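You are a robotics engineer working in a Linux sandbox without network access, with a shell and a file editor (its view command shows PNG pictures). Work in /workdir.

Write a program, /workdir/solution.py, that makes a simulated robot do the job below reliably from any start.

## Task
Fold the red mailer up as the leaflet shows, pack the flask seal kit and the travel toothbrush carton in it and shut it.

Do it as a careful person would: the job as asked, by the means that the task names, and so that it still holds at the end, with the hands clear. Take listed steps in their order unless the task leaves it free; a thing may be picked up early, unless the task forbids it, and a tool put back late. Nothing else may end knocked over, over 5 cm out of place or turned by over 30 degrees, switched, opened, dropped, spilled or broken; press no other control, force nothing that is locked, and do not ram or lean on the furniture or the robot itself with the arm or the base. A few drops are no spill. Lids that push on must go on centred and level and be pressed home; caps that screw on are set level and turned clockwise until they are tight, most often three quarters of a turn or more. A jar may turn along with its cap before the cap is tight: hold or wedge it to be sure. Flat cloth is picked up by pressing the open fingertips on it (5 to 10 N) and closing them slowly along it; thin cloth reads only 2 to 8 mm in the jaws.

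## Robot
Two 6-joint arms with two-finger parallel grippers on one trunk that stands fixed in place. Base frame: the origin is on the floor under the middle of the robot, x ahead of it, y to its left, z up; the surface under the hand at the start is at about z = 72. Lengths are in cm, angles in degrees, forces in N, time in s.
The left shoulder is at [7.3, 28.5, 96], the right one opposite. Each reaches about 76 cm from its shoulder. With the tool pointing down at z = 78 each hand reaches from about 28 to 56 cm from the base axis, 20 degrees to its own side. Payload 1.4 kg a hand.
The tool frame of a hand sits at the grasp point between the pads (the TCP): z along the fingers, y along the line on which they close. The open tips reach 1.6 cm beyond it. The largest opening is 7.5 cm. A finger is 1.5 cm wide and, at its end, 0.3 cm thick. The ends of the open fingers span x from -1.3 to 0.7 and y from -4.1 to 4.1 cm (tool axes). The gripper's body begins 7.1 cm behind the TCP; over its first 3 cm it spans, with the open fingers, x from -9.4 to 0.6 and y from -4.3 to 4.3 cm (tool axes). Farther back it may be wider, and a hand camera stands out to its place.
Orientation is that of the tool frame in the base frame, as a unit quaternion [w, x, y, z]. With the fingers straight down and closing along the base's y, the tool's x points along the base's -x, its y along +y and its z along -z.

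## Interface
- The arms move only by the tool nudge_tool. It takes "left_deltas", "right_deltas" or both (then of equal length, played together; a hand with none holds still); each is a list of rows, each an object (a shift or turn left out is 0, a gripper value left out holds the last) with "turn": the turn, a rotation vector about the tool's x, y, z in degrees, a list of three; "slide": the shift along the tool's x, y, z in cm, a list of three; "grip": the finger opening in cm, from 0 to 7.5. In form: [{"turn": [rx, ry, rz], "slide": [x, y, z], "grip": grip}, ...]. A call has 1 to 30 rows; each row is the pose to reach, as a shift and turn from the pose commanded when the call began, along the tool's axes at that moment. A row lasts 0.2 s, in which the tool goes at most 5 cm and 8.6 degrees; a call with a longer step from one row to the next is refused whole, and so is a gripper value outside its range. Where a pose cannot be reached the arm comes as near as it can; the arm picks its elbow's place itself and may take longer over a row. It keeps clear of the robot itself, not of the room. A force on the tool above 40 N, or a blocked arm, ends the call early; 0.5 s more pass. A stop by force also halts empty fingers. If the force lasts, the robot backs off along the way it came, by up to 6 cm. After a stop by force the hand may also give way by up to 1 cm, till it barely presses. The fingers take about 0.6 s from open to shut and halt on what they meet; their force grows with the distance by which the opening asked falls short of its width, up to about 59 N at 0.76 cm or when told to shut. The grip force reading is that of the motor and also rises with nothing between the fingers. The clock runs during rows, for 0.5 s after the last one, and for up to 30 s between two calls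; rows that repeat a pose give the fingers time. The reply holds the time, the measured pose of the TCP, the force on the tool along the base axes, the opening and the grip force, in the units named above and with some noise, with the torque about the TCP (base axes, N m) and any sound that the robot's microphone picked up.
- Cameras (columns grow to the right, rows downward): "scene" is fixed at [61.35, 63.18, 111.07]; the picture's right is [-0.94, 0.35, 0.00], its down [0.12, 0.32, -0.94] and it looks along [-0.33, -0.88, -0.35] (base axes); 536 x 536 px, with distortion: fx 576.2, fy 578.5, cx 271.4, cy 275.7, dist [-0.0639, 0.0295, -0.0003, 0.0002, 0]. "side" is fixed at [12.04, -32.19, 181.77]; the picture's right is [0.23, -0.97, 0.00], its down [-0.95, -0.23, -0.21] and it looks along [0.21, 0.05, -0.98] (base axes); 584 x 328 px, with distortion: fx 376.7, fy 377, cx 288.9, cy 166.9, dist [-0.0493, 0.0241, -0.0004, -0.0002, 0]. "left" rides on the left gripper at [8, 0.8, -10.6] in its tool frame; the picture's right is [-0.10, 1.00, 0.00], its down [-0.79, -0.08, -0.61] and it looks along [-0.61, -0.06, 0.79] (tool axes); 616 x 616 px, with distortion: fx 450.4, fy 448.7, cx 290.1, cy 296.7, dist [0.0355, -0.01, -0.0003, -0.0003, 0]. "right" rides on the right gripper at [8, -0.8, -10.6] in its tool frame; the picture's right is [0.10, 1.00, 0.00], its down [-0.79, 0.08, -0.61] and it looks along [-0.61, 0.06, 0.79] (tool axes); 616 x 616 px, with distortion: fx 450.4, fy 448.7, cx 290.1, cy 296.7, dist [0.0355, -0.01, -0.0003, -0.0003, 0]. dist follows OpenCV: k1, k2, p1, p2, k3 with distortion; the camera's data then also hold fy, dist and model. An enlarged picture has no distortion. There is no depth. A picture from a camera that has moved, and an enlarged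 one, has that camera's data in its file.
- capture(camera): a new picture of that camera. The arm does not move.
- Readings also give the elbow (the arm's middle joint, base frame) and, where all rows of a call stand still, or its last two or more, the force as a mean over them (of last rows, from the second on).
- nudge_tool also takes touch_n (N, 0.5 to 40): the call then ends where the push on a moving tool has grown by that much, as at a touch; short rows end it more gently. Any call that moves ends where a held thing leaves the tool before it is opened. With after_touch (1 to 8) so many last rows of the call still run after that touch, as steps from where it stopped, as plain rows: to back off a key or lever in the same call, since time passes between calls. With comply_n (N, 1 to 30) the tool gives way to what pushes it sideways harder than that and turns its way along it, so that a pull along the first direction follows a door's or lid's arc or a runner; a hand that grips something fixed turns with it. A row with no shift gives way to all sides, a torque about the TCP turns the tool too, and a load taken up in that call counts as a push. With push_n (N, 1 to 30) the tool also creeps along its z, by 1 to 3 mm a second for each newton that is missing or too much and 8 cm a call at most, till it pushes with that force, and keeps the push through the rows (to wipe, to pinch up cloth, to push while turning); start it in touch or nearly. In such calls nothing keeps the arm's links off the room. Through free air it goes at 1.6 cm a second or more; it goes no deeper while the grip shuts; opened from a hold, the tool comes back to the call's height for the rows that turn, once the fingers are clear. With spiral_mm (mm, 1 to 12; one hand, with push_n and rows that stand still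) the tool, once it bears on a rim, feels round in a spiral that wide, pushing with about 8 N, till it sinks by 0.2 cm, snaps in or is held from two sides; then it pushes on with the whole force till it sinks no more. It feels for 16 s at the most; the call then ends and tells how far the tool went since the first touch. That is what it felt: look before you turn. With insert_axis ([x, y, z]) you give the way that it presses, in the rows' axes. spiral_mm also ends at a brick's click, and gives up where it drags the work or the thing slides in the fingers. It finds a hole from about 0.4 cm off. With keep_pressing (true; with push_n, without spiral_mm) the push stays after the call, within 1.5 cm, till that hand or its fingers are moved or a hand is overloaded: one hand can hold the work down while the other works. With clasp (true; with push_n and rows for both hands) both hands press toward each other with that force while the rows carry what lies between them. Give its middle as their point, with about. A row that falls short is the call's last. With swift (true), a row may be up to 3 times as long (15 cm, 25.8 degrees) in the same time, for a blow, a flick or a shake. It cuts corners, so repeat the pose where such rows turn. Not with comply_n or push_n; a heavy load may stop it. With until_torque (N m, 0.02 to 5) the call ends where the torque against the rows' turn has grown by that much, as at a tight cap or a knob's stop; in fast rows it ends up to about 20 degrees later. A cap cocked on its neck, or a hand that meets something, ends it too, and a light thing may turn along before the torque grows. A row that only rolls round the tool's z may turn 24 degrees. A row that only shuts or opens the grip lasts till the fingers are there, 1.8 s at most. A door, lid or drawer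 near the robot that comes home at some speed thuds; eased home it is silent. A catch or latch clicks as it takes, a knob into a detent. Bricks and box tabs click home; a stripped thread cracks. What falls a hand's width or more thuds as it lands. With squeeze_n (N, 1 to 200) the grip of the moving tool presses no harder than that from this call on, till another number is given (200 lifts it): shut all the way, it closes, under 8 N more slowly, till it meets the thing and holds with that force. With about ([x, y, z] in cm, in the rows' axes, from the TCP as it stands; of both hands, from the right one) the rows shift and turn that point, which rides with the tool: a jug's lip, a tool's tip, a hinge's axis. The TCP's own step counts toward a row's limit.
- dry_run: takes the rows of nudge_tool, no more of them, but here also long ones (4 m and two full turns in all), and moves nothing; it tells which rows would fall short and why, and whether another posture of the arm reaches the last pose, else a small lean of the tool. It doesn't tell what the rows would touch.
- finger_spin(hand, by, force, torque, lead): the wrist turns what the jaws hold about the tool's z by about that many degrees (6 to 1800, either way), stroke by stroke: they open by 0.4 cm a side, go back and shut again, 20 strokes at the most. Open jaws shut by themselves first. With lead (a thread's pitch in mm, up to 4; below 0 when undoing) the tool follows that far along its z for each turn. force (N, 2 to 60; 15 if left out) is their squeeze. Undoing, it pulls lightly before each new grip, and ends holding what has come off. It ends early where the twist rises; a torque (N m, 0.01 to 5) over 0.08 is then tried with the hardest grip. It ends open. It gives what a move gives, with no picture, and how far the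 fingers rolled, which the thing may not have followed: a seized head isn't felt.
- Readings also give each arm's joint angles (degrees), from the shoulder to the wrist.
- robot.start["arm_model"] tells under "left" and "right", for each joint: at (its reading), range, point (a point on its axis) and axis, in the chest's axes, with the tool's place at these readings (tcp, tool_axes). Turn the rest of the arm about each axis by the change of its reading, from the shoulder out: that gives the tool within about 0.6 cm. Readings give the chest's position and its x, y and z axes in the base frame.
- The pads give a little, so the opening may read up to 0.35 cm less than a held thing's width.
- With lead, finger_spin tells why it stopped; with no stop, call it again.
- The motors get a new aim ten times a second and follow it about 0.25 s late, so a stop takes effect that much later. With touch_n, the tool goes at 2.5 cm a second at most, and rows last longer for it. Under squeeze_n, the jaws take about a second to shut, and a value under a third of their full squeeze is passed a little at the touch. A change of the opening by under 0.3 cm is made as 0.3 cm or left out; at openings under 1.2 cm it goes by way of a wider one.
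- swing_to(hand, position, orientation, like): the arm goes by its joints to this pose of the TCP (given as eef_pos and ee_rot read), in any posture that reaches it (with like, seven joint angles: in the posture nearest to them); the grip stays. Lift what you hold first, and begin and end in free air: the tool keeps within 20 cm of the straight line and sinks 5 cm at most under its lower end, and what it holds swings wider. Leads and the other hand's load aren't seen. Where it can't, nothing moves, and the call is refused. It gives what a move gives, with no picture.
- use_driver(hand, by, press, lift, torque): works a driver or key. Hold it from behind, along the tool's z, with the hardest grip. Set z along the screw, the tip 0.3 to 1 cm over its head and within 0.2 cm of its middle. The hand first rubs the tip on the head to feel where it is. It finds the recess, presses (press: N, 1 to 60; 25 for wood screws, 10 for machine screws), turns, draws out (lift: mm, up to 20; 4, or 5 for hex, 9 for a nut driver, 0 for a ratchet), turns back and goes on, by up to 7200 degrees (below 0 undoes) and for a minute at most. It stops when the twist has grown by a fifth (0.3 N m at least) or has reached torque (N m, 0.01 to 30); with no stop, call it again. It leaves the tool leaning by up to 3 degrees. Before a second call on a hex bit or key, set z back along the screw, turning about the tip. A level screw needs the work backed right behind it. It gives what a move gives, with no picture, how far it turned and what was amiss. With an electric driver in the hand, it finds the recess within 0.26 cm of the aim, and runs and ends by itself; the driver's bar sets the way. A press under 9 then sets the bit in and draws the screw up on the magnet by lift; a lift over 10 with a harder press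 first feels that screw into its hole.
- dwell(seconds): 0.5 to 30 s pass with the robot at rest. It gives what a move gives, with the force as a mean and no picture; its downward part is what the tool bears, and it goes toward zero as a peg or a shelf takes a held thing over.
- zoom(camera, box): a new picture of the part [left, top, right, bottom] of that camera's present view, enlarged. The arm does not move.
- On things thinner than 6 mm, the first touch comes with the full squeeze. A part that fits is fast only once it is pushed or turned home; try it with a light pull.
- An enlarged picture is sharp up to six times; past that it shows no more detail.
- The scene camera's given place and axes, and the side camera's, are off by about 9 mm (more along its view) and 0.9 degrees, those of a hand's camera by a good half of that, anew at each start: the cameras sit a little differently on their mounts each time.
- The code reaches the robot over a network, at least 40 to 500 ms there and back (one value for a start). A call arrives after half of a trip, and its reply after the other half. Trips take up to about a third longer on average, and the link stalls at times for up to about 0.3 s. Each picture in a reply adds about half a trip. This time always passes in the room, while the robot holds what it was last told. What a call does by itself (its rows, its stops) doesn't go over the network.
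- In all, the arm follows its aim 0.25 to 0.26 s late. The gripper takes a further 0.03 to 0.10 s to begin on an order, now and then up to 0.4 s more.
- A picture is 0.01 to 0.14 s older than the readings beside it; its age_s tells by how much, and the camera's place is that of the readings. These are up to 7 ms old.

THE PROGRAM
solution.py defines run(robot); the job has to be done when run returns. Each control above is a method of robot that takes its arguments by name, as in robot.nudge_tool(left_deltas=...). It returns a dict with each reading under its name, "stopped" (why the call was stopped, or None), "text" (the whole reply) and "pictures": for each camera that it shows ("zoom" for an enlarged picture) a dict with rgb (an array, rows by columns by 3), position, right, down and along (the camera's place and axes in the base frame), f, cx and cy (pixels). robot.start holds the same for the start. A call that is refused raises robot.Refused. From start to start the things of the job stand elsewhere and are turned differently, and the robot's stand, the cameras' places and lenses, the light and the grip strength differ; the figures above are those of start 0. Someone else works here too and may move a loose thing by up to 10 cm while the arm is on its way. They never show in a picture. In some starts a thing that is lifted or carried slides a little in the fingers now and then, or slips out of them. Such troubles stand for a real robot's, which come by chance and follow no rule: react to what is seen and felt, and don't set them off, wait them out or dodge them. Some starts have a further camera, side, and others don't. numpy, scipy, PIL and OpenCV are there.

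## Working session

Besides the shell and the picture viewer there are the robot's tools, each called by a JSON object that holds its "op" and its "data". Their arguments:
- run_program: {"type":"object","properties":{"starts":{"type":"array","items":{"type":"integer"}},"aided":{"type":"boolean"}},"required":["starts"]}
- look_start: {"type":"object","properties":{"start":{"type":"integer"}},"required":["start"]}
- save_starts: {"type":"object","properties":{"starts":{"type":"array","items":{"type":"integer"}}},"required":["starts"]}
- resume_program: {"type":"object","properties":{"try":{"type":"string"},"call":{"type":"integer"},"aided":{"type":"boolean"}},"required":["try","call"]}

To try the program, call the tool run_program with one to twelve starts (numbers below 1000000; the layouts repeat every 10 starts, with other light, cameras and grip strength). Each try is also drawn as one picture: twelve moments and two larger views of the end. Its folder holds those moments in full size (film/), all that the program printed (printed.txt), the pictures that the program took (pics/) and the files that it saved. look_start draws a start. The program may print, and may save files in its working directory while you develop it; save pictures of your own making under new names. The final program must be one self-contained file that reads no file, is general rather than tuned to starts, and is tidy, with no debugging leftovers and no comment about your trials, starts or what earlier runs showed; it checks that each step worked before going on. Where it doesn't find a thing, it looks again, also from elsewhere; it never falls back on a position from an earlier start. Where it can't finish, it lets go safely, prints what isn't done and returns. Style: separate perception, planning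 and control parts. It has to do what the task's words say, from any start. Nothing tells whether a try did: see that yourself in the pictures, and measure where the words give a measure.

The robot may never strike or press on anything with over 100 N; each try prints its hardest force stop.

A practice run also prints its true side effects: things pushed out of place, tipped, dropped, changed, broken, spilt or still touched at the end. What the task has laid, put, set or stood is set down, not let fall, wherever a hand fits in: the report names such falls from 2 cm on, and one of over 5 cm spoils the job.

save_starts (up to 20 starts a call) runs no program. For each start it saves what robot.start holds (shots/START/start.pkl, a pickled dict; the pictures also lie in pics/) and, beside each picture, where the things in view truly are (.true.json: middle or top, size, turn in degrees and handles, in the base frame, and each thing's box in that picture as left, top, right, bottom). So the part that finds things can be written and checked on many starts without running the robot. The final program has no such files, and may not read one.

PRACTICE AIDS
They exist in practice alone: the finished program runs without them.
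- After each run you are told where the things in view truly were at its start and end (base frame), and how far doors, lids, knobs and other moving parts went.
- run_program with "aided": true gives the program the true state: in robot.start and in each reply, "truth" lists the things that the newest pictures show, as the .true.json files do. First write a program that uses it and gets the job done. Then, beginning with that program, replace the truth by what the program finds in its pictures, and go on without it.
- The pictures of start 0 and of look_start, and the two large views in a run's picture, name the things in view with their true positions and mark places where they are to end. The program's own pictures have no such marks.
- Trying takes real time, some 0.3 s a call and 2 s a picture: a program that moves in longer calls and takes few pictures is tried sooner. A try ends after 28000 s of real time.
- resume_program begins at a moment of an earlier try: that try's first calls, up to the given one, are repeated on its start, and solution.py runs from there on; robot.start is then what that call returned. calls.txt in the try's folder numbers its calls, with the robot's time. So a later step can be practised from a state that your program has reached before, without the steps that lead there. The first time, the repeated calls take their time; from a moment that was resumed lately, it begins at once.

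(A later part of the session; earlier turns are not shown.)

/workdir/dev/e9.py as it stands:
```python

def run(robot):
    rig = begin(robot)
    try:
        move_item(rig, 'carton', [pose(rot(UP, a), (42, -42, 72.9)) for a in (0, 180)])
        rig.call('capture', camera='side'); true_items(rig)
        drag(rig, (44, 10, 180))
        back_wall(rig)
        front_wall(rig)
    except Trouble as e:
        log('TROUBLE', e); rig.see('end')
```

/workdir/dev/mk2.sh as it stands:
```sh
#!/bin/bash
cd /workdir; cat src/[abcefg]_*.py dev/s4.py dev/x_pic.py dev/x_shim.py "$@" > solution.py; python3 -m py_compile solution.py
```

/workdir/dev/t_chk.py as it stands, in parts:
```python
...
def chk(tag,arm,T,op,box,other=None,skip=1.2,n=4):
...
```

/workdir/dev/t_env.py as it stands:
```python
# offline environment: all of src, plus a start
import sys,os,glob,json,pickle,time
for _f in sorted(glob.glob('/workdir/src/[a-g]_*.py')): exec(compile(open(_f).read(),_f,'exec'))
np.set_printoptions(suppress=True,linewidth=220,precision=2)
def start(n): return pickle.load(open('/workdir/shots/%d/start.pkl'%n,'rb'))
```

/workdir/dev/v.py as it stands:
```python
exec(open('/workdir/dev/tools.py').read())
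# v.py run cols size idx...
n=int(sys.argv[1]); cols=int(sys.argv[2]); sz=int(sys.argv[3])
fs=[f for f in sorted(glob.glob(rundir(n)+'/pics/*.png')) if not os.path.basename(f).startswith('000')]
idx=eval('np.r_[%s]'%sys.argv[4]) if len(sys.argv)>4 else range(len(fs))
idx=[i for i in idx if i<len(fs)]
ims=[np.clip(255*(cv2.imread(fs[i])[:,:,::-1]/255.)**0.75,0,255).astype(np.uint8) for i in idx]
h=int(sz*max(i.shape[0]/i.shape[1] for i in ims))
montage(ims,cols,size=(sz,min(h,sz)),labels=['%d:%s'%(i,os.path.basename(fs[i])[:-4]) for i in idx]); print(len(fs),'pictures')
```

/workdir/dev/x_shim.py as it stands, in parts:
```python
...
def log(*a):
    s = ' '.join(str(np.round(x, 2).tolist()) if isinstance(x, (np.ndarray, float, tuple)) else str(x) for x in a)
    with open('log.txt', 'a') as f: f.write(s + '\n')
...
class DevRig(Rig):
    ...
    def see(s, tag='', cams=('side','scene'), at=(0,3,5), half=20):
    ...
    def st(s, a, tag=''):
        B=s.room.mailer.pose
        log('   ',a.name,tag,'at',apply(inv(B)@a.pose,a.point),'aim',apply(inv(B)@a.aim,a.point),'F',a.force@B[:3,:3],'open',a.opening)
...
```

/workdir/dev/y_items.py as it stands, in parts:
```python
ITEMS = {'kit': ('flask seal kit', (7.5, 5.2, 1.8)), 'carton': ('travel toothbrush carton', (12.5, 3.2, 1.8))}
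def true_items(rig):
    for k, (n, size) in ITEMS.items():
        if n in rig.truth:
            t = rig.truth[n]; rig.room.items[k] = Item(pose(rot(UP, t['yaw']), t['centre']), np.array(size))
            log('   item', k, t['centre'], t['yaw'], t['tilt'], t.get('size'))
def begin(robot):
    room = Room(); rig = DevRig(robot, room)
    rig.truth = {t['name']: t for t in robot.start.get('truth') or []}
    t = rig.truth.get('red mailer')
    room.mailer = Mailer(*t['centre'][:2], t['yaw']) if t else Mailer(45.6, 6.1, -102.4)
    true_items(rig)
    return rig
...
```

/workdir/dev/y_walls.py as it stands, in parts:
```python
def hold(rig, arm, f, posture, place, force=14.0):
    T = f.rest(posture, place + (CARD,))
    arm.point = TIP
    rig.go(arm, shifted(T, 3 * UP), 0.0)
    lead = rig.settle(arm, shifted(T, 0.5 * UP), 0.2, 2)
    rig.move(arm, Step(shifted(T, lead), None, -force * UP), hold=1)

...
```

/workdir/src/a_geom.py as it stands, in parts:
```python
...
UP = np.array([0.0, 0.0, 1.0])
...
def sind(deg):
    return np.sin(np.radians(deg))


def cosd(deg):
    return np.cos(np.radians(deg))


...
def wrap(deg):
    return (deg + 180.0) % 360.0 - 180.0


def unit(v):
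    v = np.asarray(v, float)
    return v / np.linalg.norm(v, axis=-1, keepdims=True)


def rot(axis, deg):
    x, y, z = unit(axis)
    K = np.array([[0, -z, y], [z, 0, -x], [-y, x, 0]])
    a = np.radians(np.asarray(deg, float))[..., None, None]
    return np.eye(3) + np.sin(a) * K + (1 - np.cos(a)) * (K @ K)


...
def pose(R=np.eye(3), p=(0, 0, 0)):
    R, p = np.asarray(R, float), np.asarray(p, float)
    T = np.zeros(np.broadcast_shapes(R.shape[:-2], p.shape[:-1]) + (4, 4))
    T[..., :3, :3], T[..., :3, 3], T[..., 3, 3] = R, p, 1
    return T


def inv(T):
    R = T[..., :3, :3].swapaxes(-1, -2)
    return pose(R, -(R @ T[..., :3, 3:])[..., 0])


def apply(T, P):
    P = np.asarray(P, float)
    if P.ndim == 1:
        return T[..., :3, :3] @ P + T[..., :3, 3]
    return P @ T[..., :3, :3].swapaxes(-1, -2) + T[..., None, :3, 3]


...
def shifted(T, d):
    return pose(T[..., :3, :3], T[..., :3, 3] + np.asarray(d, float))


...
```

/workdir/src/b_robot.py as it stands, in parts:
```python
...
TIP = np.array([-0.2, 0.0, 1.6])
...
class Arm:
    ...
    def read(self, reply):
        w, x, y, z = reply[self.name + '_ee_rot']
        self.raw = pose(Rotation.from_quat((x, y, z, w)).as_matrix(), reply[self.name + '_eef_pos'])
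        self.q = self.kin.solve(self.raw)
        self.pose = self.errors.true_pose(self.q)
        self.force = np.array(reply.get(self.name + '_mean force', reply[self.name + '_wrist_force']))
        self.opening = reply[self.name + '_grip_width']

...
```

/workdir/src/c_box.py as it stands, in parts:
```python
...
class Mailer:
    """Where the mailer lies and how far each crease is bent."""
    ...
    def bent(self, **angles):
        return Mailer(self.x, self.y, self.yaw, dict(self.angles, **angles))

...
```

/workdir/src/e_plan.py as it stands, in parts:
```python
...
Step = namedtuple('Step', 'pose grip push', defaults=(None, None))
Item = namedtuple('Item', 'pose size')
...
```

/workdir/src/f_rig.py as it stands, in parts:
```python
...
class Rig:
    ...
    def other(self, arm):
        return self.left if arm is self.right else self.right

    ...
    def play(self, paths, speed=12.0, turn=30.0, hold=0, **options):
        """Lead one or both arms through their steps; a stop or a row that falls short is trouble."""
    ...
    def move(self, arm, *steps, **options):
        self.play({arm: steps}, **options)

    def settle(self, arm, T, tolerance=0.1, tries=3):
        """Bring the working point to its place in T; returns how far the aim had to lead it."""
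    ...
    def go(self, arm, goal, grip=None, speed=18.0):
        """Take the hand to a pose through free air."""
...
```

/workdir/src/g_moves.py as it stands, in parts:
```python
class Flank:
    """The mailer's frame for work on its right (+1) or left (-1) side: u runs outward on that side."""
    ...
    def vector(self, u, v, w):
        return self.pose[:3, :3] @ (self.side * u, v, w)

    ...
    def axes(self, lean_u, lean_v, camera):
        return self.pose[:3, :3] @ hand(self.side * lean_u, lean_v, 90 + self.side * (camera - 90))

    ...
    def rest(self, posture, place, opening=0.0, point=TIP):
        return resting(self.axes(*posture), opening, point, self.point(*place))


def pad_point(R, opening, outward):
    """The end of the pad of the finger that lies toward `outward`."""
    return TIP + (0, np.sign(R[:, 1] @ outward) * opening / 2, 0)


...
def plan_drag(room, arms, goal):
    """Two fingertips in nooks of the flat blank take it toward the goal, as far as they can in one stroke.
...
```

```bash
cd /workdir; cat > dev/y_drag.py <<'EOF'

def drag(rig, goal):
    way, strokes = plan_drag(rig.room, rig.arms, goal)
    log('drag', [tuple(n.place[:2]) for n, _ in strokes.values()])
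    def out(arm, box): return box.pose[:3, :3] @ strokes[arm][0].outward
    for arm, (nook, poses) in strokes.items():
        arm.point = TIP
        rig.go(arm, shifted(poses[0], 1.5 * out(arm, way[0]) + 3 * UP), 0.0)
    rig.play({arm: [Step(shifted(poses[0], 1.5 * out(arm, way[0]) + 0.5 * UP)), Step(shifted(poses[0], 1.5 * out(arm, way[0])), None, -1.5 * UP)] for arm, (nook, poses) in strokes.items()}, hold=1, speed=6)
    for a in rig.arms: rig.st(a, 'down')
    paths = {}
    for arm, (nook, poses) in strokes.items():
        points = apply(poses, TIP)
        ahead = unit(np.gradient(points, axis=0) * (1, 1, 0) + 1e-6)
        across = unit(apply(strokes[rig.other(arm)][1], TIP) - points)
        paths[arm] = [Step(T, None, -1.0 * UP + 2 * c + 1.5 * d * (i > 0)) for i, (T, c, d) in enumerate(zip(poses, across, ahead))]
    rig.play(paths, speed=6, hold=2)
    rig.room.mailer = way[-1]
    for a in rig.arms: rig.st(a, 'end')
    rig.play({arm: [shifted(arm.aim, (apply(arm.aim, TIP) - apply(arm.pose, TIP)) * (1, 1, 0))] for arm in strokes}, speed=4, hold=2)
    for a in rig.arms: rig.st(a, 'end')
    rig.play({arm: [Step(shifted(arm.pose, 1.1 * out(arm, way[-1])), None, (0, 0, 0)), shifted(arm.pose, 1.6 * out(arm, way[-1]) + 4 * UP)] for arm in strokes})
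    log('wanted', way[-1].x, way[-1].y, way[-1].yaw); return rig.see('dragged', ('side',))

def drag_to(rig, goal):
    for _ in range(4):
        b = rig.room.mailer
        if abs(wrap(b.yaw - goal[2])) < 5 and abs(b.x - goal[0]) < 2 and abs(b.y - goal[1]) < 3: return
        drag(rig, goal)
EOF
sed -i 's/drag(rig, (44, 10, 180))/drag_to(rig, (43, 9, 178))/' dev/e9.py; dev/mk2.sh dev/y_items.py dev/y_drag.py dev/y_walls.py dev/e9.py && python3 dev/mock2.py 4 2500
```

```text
at [0.2, -12.78, -0.59] aim [-0.0, -12.55, -0.02] F [0.36, 0.01, -0.1] open 0.0
    right down at [10.57, 22.37, -0.79] aim [10.1, 22.35, -0.02] F [-0.14, -0.03, -0.6] open 0.0
    left end at [-0.75, -10.27, -0.27] aim [0.0, -11.05, -0.02] F [0.29, 0.21, -0.1] open 0.0
    right end at [9.14, 20.17, 0.05] aim [8.9, 21.45, -0.02] F [-0.1, -0.1, -0.6] open 0.0
    left end at [-0.2, -11.05, 0.1] aim [0.75, -11.83, -0.02] F [0.29, 0.21, -0.1] open 0.0
    right end at [8.77, 21.67, 0.04] aim [8.66, 22.73, -0.02] F [-0.1, -0.1, -0.6] open 0.0
wanted 43.0 9.0 178.0
#32 dragged box 43.0 9.0 178 
    right pushed at [-0.35, 23.65, -0.06] aim [-0.0, 27.2, -0.0] F [-0.1, -0.1, -0.6] open 4.5
    right top at [-0.03, 22.57, 4.24] aim [-0.0, 25.09, 4.52] F [-0.1, -0.1, -0.6] open 4.5
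#42 pry box 43.0 9.0 178 
#45 pried box 43.0 9.0 178 
    right  at [-0.06, 24.46, 1.39] aim [-0.05, 24.63, 1.11] F [-0.1, -0.1, -0.6] open 0.0
#53 under box 43.0 9.0 178 
    right  at [0.02, 18.92, 8.64] aim [-0.0, 19.0, 8.5] F [-0.1, -0.1, -0.6] open 0.0
#56 up box 43.0 9.0 178 
    right  at [0.08, 7.24, 4.95] aim [0.0, 7.3, 5.2] F [-0.1, -0.1, -0.6] open 0.0
#59 up box 43.0 9.0 178 
    right 110 at [0.09, 3.86, 4.74] aim [-0.0, 3.91, 5.0] F [-0.1, -0.1, -0.6] open 0.0
#62 sweep 110 box 43.0 9.0 178 
    right 130 at [0.1, 2.27, 4.01] aim [0.0, 2.32, 4.28] F [-0.1, -0.1, -0.6] open 0.0
#65 sweep 130 box 43.0 9.0 178 
    right 148 at [-0.03, 1.03, 2.99] aim [0.0, 1.17, 3.2] F [-0.1, -0.1, -0.6] open 0.0
#68 sweep 148 box 43.0 9.0 178 
#73 free box 43.0 9.0 178 
#76 back done box 43.0 9.0 178 
    left pushed at [-2.14, -7.96, -0.47] aim [-2.5, -11.45, 0.01] F [0.29, 0.21, -0.1] open 2.5
    left top at [-2.51, -6.82, 4.09] aim [-2.5, -9.6, 4.46] F [0.29, 0.21, -0.1] open 2.5
#89 pry box 43.0 9.0 178 
#92 pried box 43.0 9.0 178 
    left  at [-0.05, -9.26, 0.93] aim [0.03, -9.43, 0.68] F [0.29, 0.21, -0.1] open 0.0
#100 under box 43.0 9.0 178 
    left 70 at [-0.04, -7.1, 4.3] aim [-0.0, -7.16, 4.19] F [0.29, 0.21, -0.1] open 0.0
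#103 sweep 70 box 43.0 9.0 178 
    left 110 at [-0.04, -4.01, 4.65] aim [-0.0, -4.08, 4.53] F [0.29, 0.21, -0.1] open 0.0
#106 sweep 110 box 43.0 9.0 178 
    left 130 at [0.24, -2.6, 3.47] aim [-0.0, -2.64, 3.9] F [0.29, 0.21, -0.1] open 0.0
#109 sweep 130 box 43.0 9.0 178 
    left 148 at [0.26, -1.57, 2.49] aim [-0.0, -1.6, 2.94] F [0.29, 0.21, -0.1] open 0.0
#112 sweep 148 box 43.0 9.0 178 
#117 free box 43.0 9.0 178 
#120 front done box 43.0 9.0 178 

ok 120 calls 198 s robot 2 s cpu
```

{"op": "run_program", "data": {"starts": [4], "aided": true}}

```text
start 4: the program ran to its end; ended at 196 s after 124 calls; force stops 0; side effects: none; picture: runs/029_start4/film.png
truly, at the start (base frame, cm): red mailer middle [45.6, 6.1, 72.1], turned -102.0 degrees; flask seal kit middle [56.2, 40.2, 72.9], turned -168.0 degrees; red mailer inside top [46.0, 6.0, 72.3], turned -102.0 degrees; travel toothbrush carton middle [52.6, -21.5, 72.9], turned -156.0 degrees; red mailer right inner wall middle [41.3, -13.3, 72.1], turned to -0.0 degrees (shut 90.0, open 0.0); red mailer right wall top middle [42.0, -10.0, 72.1], turned to -0.0 degrees (shut 90.0, open 0.0); red mailer left inner wall middle [49.9, 25.5, 72.1], turned to -0.0 degrees (shut 90.0, open 0.0)
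truly, at the end (base frame, cm): red mailer middle [43.5, 8.4, 72.2], turned 177.0 degrees; flask seal kit middle [56.2, 40.2, 72.9], turned -168.0 degrees; red mailer inside top [43.5, 8.0, 72.3], turned 177.0 degrees; travel toothbrush carton middle [42.0, -41.6, 72.9], turned -180.0 degrees; red mailer front wall middle [43.9, 16.7, 72.2], turned to 0.8 degrees (shut 90.0, open 0.0); red mailer right outer wall middle [30.5, 9.2, 72.2], turned to 0.0 degrees (shut 90.0, open 0.0); red mailer right back ear middle [31.3, 0.9, 72.2], turned to 0.0 degrees (shut 90.0, open 0.0); red mailer back wall middle [43.0, 0.1, 72.2], turned to 0.0 degrees (shut 90.0, open 0.0); red mailer right wall top middle [27.0, 9.3, 72.2], turned to 0.0 degrees (shut 90.0, open 0.0); red mailer right front ear middle [32.2, 17.2, 72.2], turned to 0.0 degrees (shut 90.0, open 0.0); red mailer left front ear middle [55.7, 15.9, 72.2], turned to 0.0 degrees (shut 90.0, open 0.0); red mailer right inner wall middle [23.6, 9.5, 72.2], turned to -0.0 degrees (shut 90.0, open 0.0); red mailer right lid wing middle [31.6, -7.4, 72.2], turned to 0.0 degrees (shut 90.0, open 0.0); red mailer lid middle [42.6, -8.0, 72.2], turned to 0.0 degrees (shut 90.0, open 0.0); red mailer left outer wall middle [56.5, 7.7, 72.2], turned to 0.0 degrees (shut 90.0, open 0.0); red mailer left back ear middle [54.8, -0.4, 72.2], turned to 0.1 degrees (shut 90.0, open 0.0)
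truly, parts that move: red mailer right inner wall turns from 90 (shut) to 0 (open) degrees: -0 at the start, -0 to -0 on the way, -0 at the end; red mailer right wall top turns from 90 (shut) to 0 (open) degrees: -0 at the start, -0 to -0 on the way, 0 at the end; red mailer left inner wall turns from 90 (shut) to 0 (open) degrees: -0 at the start, -0 to -0 on the way, -0 at the end; red mailer right back ear turns from 90 (shut) to 0 (open) degrees: 0 at the start, 0 to 0 on the way, 0 at the end; red mailer right lid wing turns from 90 (shut) to 0 (open) degrees: 0 at the start, 0 to 0 on the way, 0 at the end; red mailer right outer wall turns from 90 (shut) to 0 (open) degrees: -0 at the start, -0 to 0.1 on the way, 0 at the end; red mailer right front ear turns from 90 (shut) to 0 (open) degrees: -0 at the start, -0 to -0 on the way, 0 at the end; red mailer back wall turns from 90 (shut) to 0 (open) degrees: -0 at the start, -0 to 4.4 on the way, 0 at the end
```

```bash
cd /workdir; dev/lg; python3 dev/v.py 29 4 380
```

```text
   item kit [56.2, 40.2, 72.9] -168.0 0 [7.5, 5.2, 1.8]
   item carton [52.6, -21.5, 72.9] -156.0 0 [12.5, 3.2, 1.8]
carry carton right 21.7 [42.0, -42.0, 72.9]
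   held 3.15 [52.62, -21.51, 72.54] [52.6, -21.5, 72.63]
   down 3.15 [41.95, -41.98, 72.63] [42.01, -42.02, 72.54]
   item kit [56.2, 40.2, 72.9] -168.0 0 [7.5, 5.2, 1.8]
   item carton [42.0, -41.6, 72.9] -180.0 0 [12.5, 3.2, 1.8]
drag [(np.float64(-14.85), np.float64(-5.9)), (np.float64(14.85), np.float64(5.9))]
    left down at [-15.71, -7.07, 0.01] aim [-15.91, -6.96, -0.02] F [-0.47, 0.31, 4.4] open 0.0
    right down at [16.07, 6.81, 0.06] aim [15.91, 6.96, 0.01] F [4.94, -7.84, 4.6] open 0.0
    left end at [-14.58, -5.86, 0.05] aim [-14.85, -5.9, 0.01] F [1.49, -4.25, 1.85] open 0.0
    right end at [14.97, 5.44, 0.1] aim [14.85, 5.9, -0.02] F [-2.18, 0.68, -0.12] open 0.0
    left end at [-14.72, -5.81, 0.04] aim [-15.12, -5.94, 0.01] F [-0.82, -0.51, 1.93] open 0.0
    right end at [14.91, 5.62, 0.11] aim [14.73, 6.36, -0.02] F [1.31, 0.14, 1.12] open 0.0
wanted 43.0 9.0 -147.71
#23 dragged box 42.4 8.9 -146 
drag [(np.float64(0.0), np.float64(-11.05)), (np.float64(8.9), np.float64(21.45))]
    left down at [0.1, -12.65, -0.04] aim [-0.0, -12.55, -0.02] F [-0.08, 0.06, 4.0] open 0.0
    right down at [10.33, 22.41, 0.03] aim [10.1, 22.35, -0.02] F [3.51, -1.41, 3.0] open 0.0
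    left end at [-0.15, -10.7, -0.01] aim [0.0, -11.05, -0.02] F [6.57, -1.91, 2.12] open 0.0
    right end at [8.78, 21.09, 0.08] aim [8.9, 21.45, -0.02] F [-3.85, -0.29, -0.92] open 0.0
    left end at [-0.16, -10.84, 0.02] aim [0.15, -11.4, -0.02] F [-4.98, 1.54, -0.97] open 0.0
    right end at [8.8, 21.12, 0.1] aim [9.02, 21.81, -0.02] F [-2.56, -1.98, -0.69] open 0.0
wanted 43.0 9.0 178.0
#30 dragged box 44.0 9.0 -177 
drag [(np.float64(0.0), np.float64(-11.05)), (np.float64(8.9), np.float64(21.45))]
    left down at [0.2, -12.57, -0.01] aim [-0.0, -12.55, -0.02] F [2.1, -0.11, 4.5] open 0.0
    right down at [10.22, 22.58, 0.02] aim [10.1, 22.35, -0.02] F [5.8, 1.8, 4.6] open 0.0
    left end at [-0.02, -10.66, -0.01] aim [0.0, -11.05, -0.02] F [3.41, -0.73, 1.64] open 0.0
    right end at [9.3, 21.66, 0.07] aim [8.9, 21.45, -0.02] F [-3.0, -0.31, 0.01] open 0.0
    left end at [-0.03, -10.76, -0.01] aim [0.02, -11.44, -0.02] F [-1.57, 1.18, 0.93] open 0.0
    right end at [9.24, 21.56, 0.05] aim [8.5, 21.24, -0.02] F [4.05, 4.09, 3.85] open 0.0
wanted 43.0 9.0 178.0
#37 dragged box 43.3 8.7 180 
    right pushed at [-0.07, 26.77, 0.14] aim [0.0, 27.2, -0.0] F [-1.28, 6.69, 1.17] open 4.56
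    right top at [-0.09, 26.17, 3.52] aim [0.0, 25.09, 4.52] F [-2.5, 5.9, -1.5] open 4.58
#46 pry box 43.3 9.0 180 back=4 flap=2 lid=5
#49 pried box 43.3 9.0 180 flap=1
    right  at [0.37, 24.49, 0.79] aim [-0.0, 24.53, 1.13] F [-1.7, 0.5, -0.4] open 0.0
#58 under box 43.4 9.0 180 
    right  at [0.19, 19.02, 8.44] aim [0.1, 19.0, 8.5] F [-1.2, 0.8, -0.6] open 0.0
#61 up box 43.4 9.0 180 
    right  at [-0.09, 7.24, 5.21] aim [0.1, 7.3, 5.2] F [2.3, 0.9, 1.0] open 0.0
#64 up box 43.4 9.0 180 
    right 110 at [0.03, 3.8, 5.05] aim [0.1, 3.91, 5.0] F [2.4, 0.9, -0.1] open 0.0
#67 sweep 110 box 43.4 9.0 180 
    right 130 at [0.14, 2.25, 4.27] aim [0.1, 2.32, 4.28] F [2.8, 2.9, 1.4] open 0.0
#70 sweep 130 box 43.4 9.0 180 
    right 148 at [-0.01, 1.2, 3.19] aim [0.1, 1.17, 3.2] F [3.5, 3.3, 1.4] open 0.0
#73 sweep 148 box 43.4 9.0 180 
#78 free box 43.4 9.0 180 
#81 back done box 43.4 9.0 180 
    left pushed at [-2.27, -11.02, 0.04] aim [-2.5, -11.45, 0.01] F [-1.67, -6.14, 2.67] open 2.54
    left top at [-2.39, -6.84, 3.56] aim [-2.5, -9.6, 4.46] F [0.3, -0.3, -0.1] open 2.5
#94 pry box 43.5 8.4 177 
#97 pried box 43.5 8.4 177 
    left  at [0.05, -9.31, 0.8] aim [-0.07, -9.37, 0.92] F [-1.56, -0.78, -2.0] open 0.0
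#104 under box 43.5 8.4 177 
    left 70 at [0.15, -7.22, 4.09] aim [-0.0, -7.16, 4.19] F [-2.84, -1.15, -0.8] open 0.0
#107 sweep 70 box 43.5 8.4 177 
    left 110 at [0.14, -4.01, 4.38] aim [-0.0, -4.08, 4.53] F [-1.97, -0.7, -1.5] open 0.0
#110 sweep 110 box 43.5 8.4 177 
    left 130 at [0.12, -2.67, 3.79] aim [-0.0, -2.64, 3.9] F [1.51, -0.22, 0.8] open 0.0
#113 sweep 130 box 43.5 8.4 177 
    left 148 at [0.08, -1.58, 2.95] aim [-0.0, -1.6, 2.94] F [-6.36, -0.93, -2.3] open 0.0
#116 sweep 148 box 43.5 8.4 177 
#121 free box 43.5 8.4 177 
#124 front done box 43.5 8.4 177 
40 pictures
```

View /tmp/a.png

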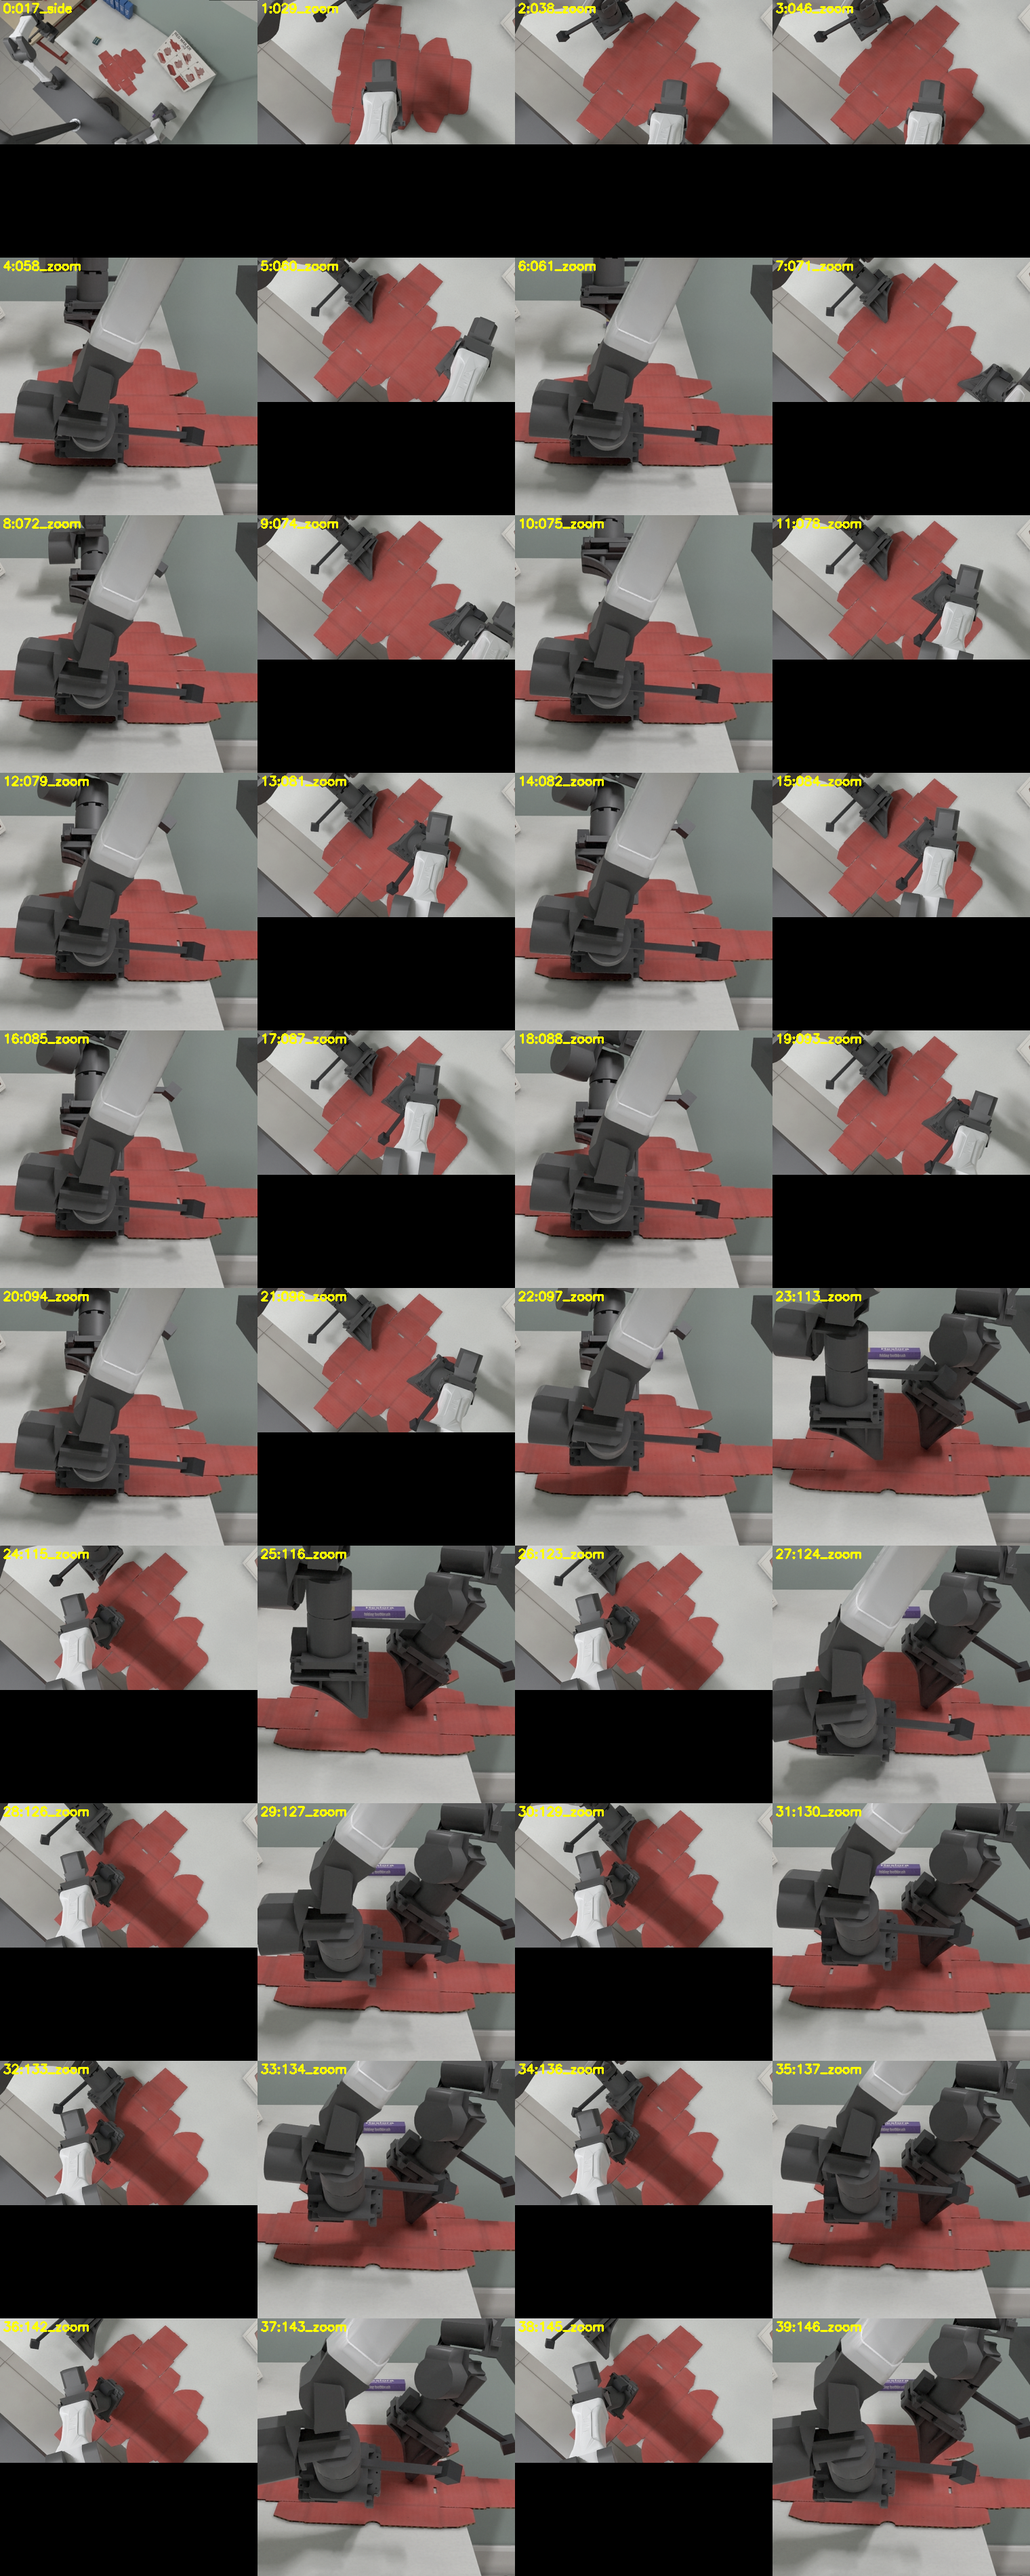

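```bash
cd /workdir; cat > /tmp/t3.py <<'EOF'
exec(open('/workdir/dev/t_chk.py').read())
for box in (Mailer(43,9,178),Mailer(45,12,183),Mailer(41,6,173)):
    f=Flank(box,1); print()
    Tp=f.rest((0,-9,0),(-2.5,-7.0,4),4.5); Th=f.rest((0,25,0),(-2.5,3,.3))
    chk('hold front',R,Th,0,box,(L,Tp,4.5))
    Tp=f.rest((0,7,0),(0,22.5,4),4.5)
    for P,v in (((0,-35,0),17),((10,-35,0),17),((10,-35,-45),17),((15,-30,-45),18),((20,-35,-60),19)):
        chk('hold lid',L,f.rest(P,(0,v,.3)),0,box,(R,Tp,4.5))
    b=box.bent(front=25)
    chk('hold base',L,f.rest((0,-58,0),(0,-3,.3)),0,b)
    chk('hold base',L,f.rest((0,-52,0),(0,-2,.3)),0,b.bent(back=140,flap=25))
EOF
python3 /tmp/t3.py; cat runs/029_start4/calls.txt | sed -n 30,40p | cut -c1-150
```

```text
hold front m  33 q[33 68 59 38 70 38] | base:0.9(f1) table:1.2(f1) back:1.5(f1) back_earL:4.1(f5) | tip base:0.0 table:0.3 | arms 6.5
hold lid   m  47 q[34 63 73 23 61 37] | lid:0.8(f1) table:1.0(f1) back:3.2(f5) wingL:4.0(f7) | tip lid:0.0 table:0.3 | arms 3.6
hold lid   m  55 q[36 56 88  6 67 40] | lid:0.8(f1) table:1.0(f1) back:3.2(f5) flap:4.7(f1) | tip lid:0.0 table:0.3 | arms 3.6
hold lid   m  57 q[39 54 87  8 69 -2] | lid:0.8(f1) table:1.1(f1) back:3.6(f4) base:3.9(cam) | tip lid:0.0 table:0.3 | arms -0.6
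hold lid   m  61 q[43 54 86  8 78 -1] | lid:0.9(f1) table:1.1(f1) flap:3.5(f1) back:4.3(cam) | tip lid:0.0 table:0.3 | arms -1.5
hold lid   m  66 q[ 45  52  95  -6  79 -13] | lid:0.8(f1) table:1.1(f1) back:2.6(cam) base:2.6(cam) | tip lid:0.0 table:0.3 | arms -1.3
hold base  m  20 q[ 4 61 92 24 32  3] | front:-0.7(f7) front_earL:0.4(f7) base:0.4(f1) table:0.7(f1) | tip base:0.0 table:0.3 
hold base  m  26 q[ 7 58 94 22 38  7] | flap:-0.8(palm) lid:0.1(palm) front:0.3(palm) wingL:0.4(palm) | tip base:0.0 table:0.3 

hold front m -17 q[34 90  8 68 69 34] | base:0.9(f1) table:1.2(f1) back:1.5(f1) back_earL:4.1(f5) | tip base:0.0 table:0.3 | arms 6.5
hold lid   m  45 q[29 64 71 24 61 38] | lid:0.8(f1) table:1.0(f1) back:3.2(f5) wingL:4.0(f7) | tip lid:0.0 table:0.3 | arms 3.6
hold lid   m  56 q[31 57 86  7 68 40] | lid:0.8(f1) table:1.0(f1) back:3.2(f5) flap:4.7(f1) | tip lid:0.0 table:0.3 | arms 3.6
hold lid   m  57 q[34 55 86  9 69 -2] | lid:0.8(f1) table:1.1(f1) back:3.6(f4) base:3.9(cam) | tip lid:0.0 table:0.3 | arms -0.6
hold lid   m  59 q[38 55 85  9 78 -1] | lid:0.9(f1) table:1.1(f1) flap:3.5(f1) back:4.3(cam) | tip lid:0.0 table:0.3 | arms -1.5
hold lid   m  66 q[ 40  52  94  -5  79 -13] | lid:0.8(f1) table:1.1(f1) back:2.6(cam) base:2.6(cam) | tip lid:0.0 table:0.3 | arms -1.3
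hold base  m  20 q[-1 62 91 24 32  4] | front:-0.7(f7) front_earL:0.4(f7) base:0.4(f1) table:0.7(f1) | tip base:0.0 table:0.3 
hold base  m  26 q[ 2 59 93 22 38  8] | flap:-0.8(palm) lid:0.1(palm) front:0.3(palm) wingL:0.4(palm) | tip base:0.0 table:0.3 

hold front m  54 q[31 58 80 26 71 41] | base:0.9(f1) table:1.2(f1) back:1.5(f1) back_earL:4.1(f5) | tip base:0.0 table:0.3 | arms 6.5
hold lid   m  48 q[39 63 73 23 61 37] | lid:0.8(f1) table:1.0(f1) back:3.2(f5) wingL:4.0(f7) | tip lid:0.0 table:0.3 | arms 3.6
hold lid   m  55 q[41 56 88  6 67 40] | lid:0.8(f1) table:1.0(f1) back:3.2(f5) flap:4.7(f1) | tip lid:0.0 table:0.3 | arms 3.6
hold lid   m  57 q[44 54 88  8 69 -2] | lid:0.8(f1) table:1.1(f1) back:3.6(f4) base:3.9(cam) | tip lid:0.0 table:0.3 | arms -0.6
hold lid   m  61 q[48 54 87  8 78 -1] | lid:0.9(f1) table:1.1(f1) flap:3.5(f1) back:4.3(cam) | tip lid:0.0 table:0.3 | arms -1.5
hold lid   m  66 q[ 50  52  96  -6  79 -13] | lid:0.8(f1) table:1.1(f1) back:2.6(cam) base:2.6(cam) | tip lid:0.0 table:0.3 | arms -1.3
hold base  m  20 q[ 8 61 92 25 32  3] | front:-0.7(f7) front_earL:0.4(f7) base:0.4(f1) table:0.7(f1) | tip base:0.0 table:0.3 
hold base  m  26 q[11 58 94 23 38  7] | flap:-0.8(palm) lid:0.1(palm) front:0.3(palm) wingL:0.4(palm) | tip base:0.0 table:0.3 
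30 63.5 s zoom
31 64.3 s nudge_tool
32 65.5 s nudge_tool
33 67.1 s nudge_tool
34 69.2 s nudge_tool
35 70.4 s nudge_tool
36 71.8 s nudge_tool
37 71.8 s zoom
38 75.8 s nudge_tool
39 77.0 s nudge_tool
40 79.0 s nudge_tool
```

```bash
cd /workdir; python3 - <<'EOF'
p='/workdir/dev/y_items.py'; s=open(p).read()
s=s.replace("def begin(robot):","def begin(robot, box=None, items=None):").replace("    true_items(rig)\n    return rig","    true_items(rig)\n    if box: room.mailer = box\n    for k, (x, y, a) in (items or {}).items(): room.items[k] = Item(pose(rot(UP, a), (x, y, 72.9)), np.array(ITEMS[k][1]))\n    return rig")
open(p,'w').write(s)
EOF
cat > dev/e10.py <<'EOF'

def trial(rig, arm, f, out, edge, lever, opening, lean, F, w0, down, top=14, tang=1.0):
    out = np.array(out, float); outward = f.vector(*out, 0)
    P = (*(lean * out), 0)
    arm.point = pad_point(f.axes(*P), opening, outward)
    def at(beyond, w):
        return f.rest(P, (*(edge + beyond * out), w), opening, arm.point)
    rig.go(arm, at(0.9, 1.0), opening)
    lead = rig.settle(arm, at(0.7, 0.6), tries=1)
    rig.move(arm, Step(shifted(at(0.6, w0), lead), None, -down * UP), Step(at(0, w0), None, -F * outward - down * UP), hold=2, speed=4)
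    p0 = apply(inv(f.pose) @ arm.pose, arm.point)
    def arc(a):
        radial = cosd(a) * outward + sind(a) * UP; along = cosd(a) * UP - sind(a) * outward
        return Step(at(lever * (cosd(a) - 1), lever * sind(a)), None, -F * radial + tang * along)
    rig.move(arm, *[arc(a) for a in np.linspace(3, top, 4)], speed=2.5, hold=1)
    p1 = apply(inv(f.pose) @ arm.pose, arm.point)
    log('trial', opening, lean, F, w0, down, 'from', p0, 'to', p1, 'F', arm.force)
    rig.move(arm, Step(at(1.2, 1.5), None, (0, 0, 0)), speed=5)

def run(robot):
    rig = begin(robot, Mailer(43.3, 8.7, 180), dict(kit=(56.2, 40.2, -168), carton=(42, -41.6, 180)))
    L, R = rig.left, rig.right
    try:
        f = Flank(rig.room.mailer, 1)
        hold(rig, R, f, (0, 25, 0), (-2.5, 3))
        for opening, lean, F, w0, down in ((4.5, 7, 7, 0, 2), (2.5, 9, 7, 0, 2), (4.5, 2, 7, 0, 2), (4.5, 12, 7, 0, 2), (4.5, 7, 4, 0, 2), (4.5, 7, 10, 0, 2), (0, -15, 7, 0, 2), (0, -5, 7, 0, 2), (4.5, 7, 7, 0, 2)):
            trial(rig, L, f, (0, -1), np.array((-2.5, -11.45)), 6.3, opening, lean, F, w0, down)
            f = Flank(rig.see('', ('side',)), 1)
    except Trouble as e:
        log('TROUBLE', e); rig.see('end')
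EOF
dev/mk2.sh dev/y_items.py dev/y_drag.py dev/y_walls.py dev/e10.py && python3 dev/mock2.py 4
```

```text
ok 69 calls 90 s robot 1 s cpu
```

{"op": "resume_program", "data": {"try": "029_start4", "call": 36, "aided": true}}

```text
start 4: the program ran to its end; ended at 154 s after 66 calls; force stops 0; side effects: spares mailer is still touched; picture: runs/030_start4/film.png
truly, at the start (base frame, cm): red mailer middle [45.6, 6.1, 72.1], turned -102.0 degrees; flask seal kit middle [56.2, 40.2, 72.9], turned -168.0 degrees; red mailer inside top [46.0, 6.0, 72.3], turned -102.0 degrees; travel toothbrush carton middle [52.6, -21.5, 72.9], turned -156.0 degrees; red mailer right inner wall middle [41.3, -13.3, 72.1], turned to -0.0 degrees (shut 90.0, open 0.0); red mailer right wall top middle [42.0, -10.0, 72.1], turned to -0.0 degrees (shut 90.0, open 0.0); red mailer left inner wall middle [49.9, 25.5, 72.1], turned to -0.0 degrees (shut 90.0, open 0.0)
truly, at the end (base frame, cm): red mailer middle [43.3, 8.0, 72.1], turned -180.0 degrees; flask seal kit middle [56.2, 40.2, 72.9], turned -168.0 degrees; red mailer inside top [43.3, 7.6, 72.3], turned -180.0 degrees; travel toothbrush carton middle [42.0, -41.6, 72.9], turned -180.0 degrees; red mailer front wall middle [43.2, 16.2, 72.2], turned to 0.1 degrees (shut 90.0, open 0.0); red mailer back wall middle [43.4, -0.4, 72.2], turned to 0.0 degrees (shut 90.0, open 0.0); red mailer left front ear middle [55.0, 16.2, 72.2], turned to 0.0 degrees (shut 90.0, open 0.0); red mailer left back ear middle [55.1, -0.1, 72.2], turned to 0.1 degrees (shut 90.0, open 0.0); red mailer left outer wall middle [56.3, 8.1, 72.2], turned to 0.0 degrees (shut 90.0, open 0.0); red mailer lid middle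 [43.4, -8.5, 72.2], turned to -0.0 degrees (shut 90.0, open 0.0); red mailer right front ear middle [31.5, 16.0, 72.2], turned to 0.0 degrees (shut 90.0, open 0.0); red mailer left wall top middle [59.8, 8.1, 72.2], turned to 0.0 degrees (shut 90.0, open 0.0); red mailer right back ear middle [31.6, -0.3, 72.2], turned to 0.0 degrees (shut 90.0, open 0.0); red mailer left lid wing middle [54.5, -8.4, 72.2], turned to 0.0 degrees (shut 90.0, open 0.0); red mailer right outer wall middle [30.3, 7.9, 72.2], turned to 0.0 degrees (shut 90.0, open 0.0); red mailer left inner wall middle [63.2, 8.1, 72.2], turned to -0.0 degrees (shut 90.0, open 0.0)
truly, parts that move: red mailer right inner wall turns from 90 (shut) to 0 (open) degrees: -0 at the start, -0 to -0 on the way, 0 at the end; red mailer right wall top turns from 90 (shut) to 0 (open) degrees: -0 at the start, -0 to -0 on the way, 0 at the end; red mailer left inner wall turns from 90 (shut) to 0 (open) degrees: -0 at the start, -0 to -0 on the way, -0 at the end; red mailer right back ear turns from 90 (shut) to 0 (open) degrees: 0 at the start, 0 to 0 on the way, 0 at the end; red mailer right lid wing turns from 90 (shut) to 0 (open) degrees: 0 at the start, 0 to 0 on the way, 0 at the end; red mailer right outer wall turns from 90 (shut) to 0 (open) degrees: -0 at the start, -0 to 0.1 on the way, 0 at the end; red mailer right front ear turns from 90 (shut) to 0 (open) degrees: -0 at the start, -0 to -0 on the way, 0 at the end; red mailer back wall turns from 90 (shut) to 0 (open) degrees: -0 at the start, -0 to 0.1 on the way, 0 at the end
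```

```bash
cd /workdir; dev/lg
```

```text
   item kit [56.2, 40.2, 72.9] -168.0 0 [7.5, 5.2, 1.8]
   item carton [42.0, -41.6, 72.9] -180.0 0 [12.5, 3.2, 1.8]
trial 4.5 7 7 0 2 from [-2.33, -11.04, 0.08] to [-2.34, -11.0, 0.85] F [0.2, 6.6, -3.0]
#12  box 43.3 8.7 180 
trial 2.5 9 7 0 2 from [-2.41, -11.02, 0.09] to [-2.42, -10.95, 0.93] F [0.6, 6.4, -2.7]
#18  box 43.3 8.7 180 
trial 4.5 2 7 0 2 from [-2.74, -10.88, 0.0] to [-2.75, -10.84, 0.88] F [2.9, 6.2, -2.7]
#25  box 43.3 8.6 180 
trial 4.5 12 7 0 2 from [-2.52, -11.0, 0.09] to [-2.52, -10.94, 0.86] F [1.1, 6.3, -3.1]
#31  box 43.3 8.6 180 
trial 4.5 7 4 0 2 from [-2.42, -11.1, 0.03] to [-2.65, -9.55, 1.6] F [0.4, -0.4, -0.9]
#38  box 43.3 8.6 180 
trial 4.5 7 10 0 2 from [-2.55, -10.89, 0.05] to [-2.44, -10.29, 1.19] F [-1.2, 7.2, -2.0]
#45  box 43.3 8.0 -180 
trial 0 -15 7 0 2 from [-2.61, -11.35, -0.0] to [-2.65, -11.27, 0.85] F [0.7, 8.2, -3.2]
#52  box 43.3 8.0 -180 
trial 0 -5 7 0 2 from [-2.57, -11.32, -0.01] to [-2.58, -11.22, 0.92] F [2.1, 6.4, -2.1]
#59  box 43.3 8.0 -180 
trial 4.5 7 7 0 2 from [-2.6, -11.03, 0.08] to [-2.65, -10.97, 0.86] F [1.7, 7.0, -2.8]
#66  box 43.3 8.0 -180 
```

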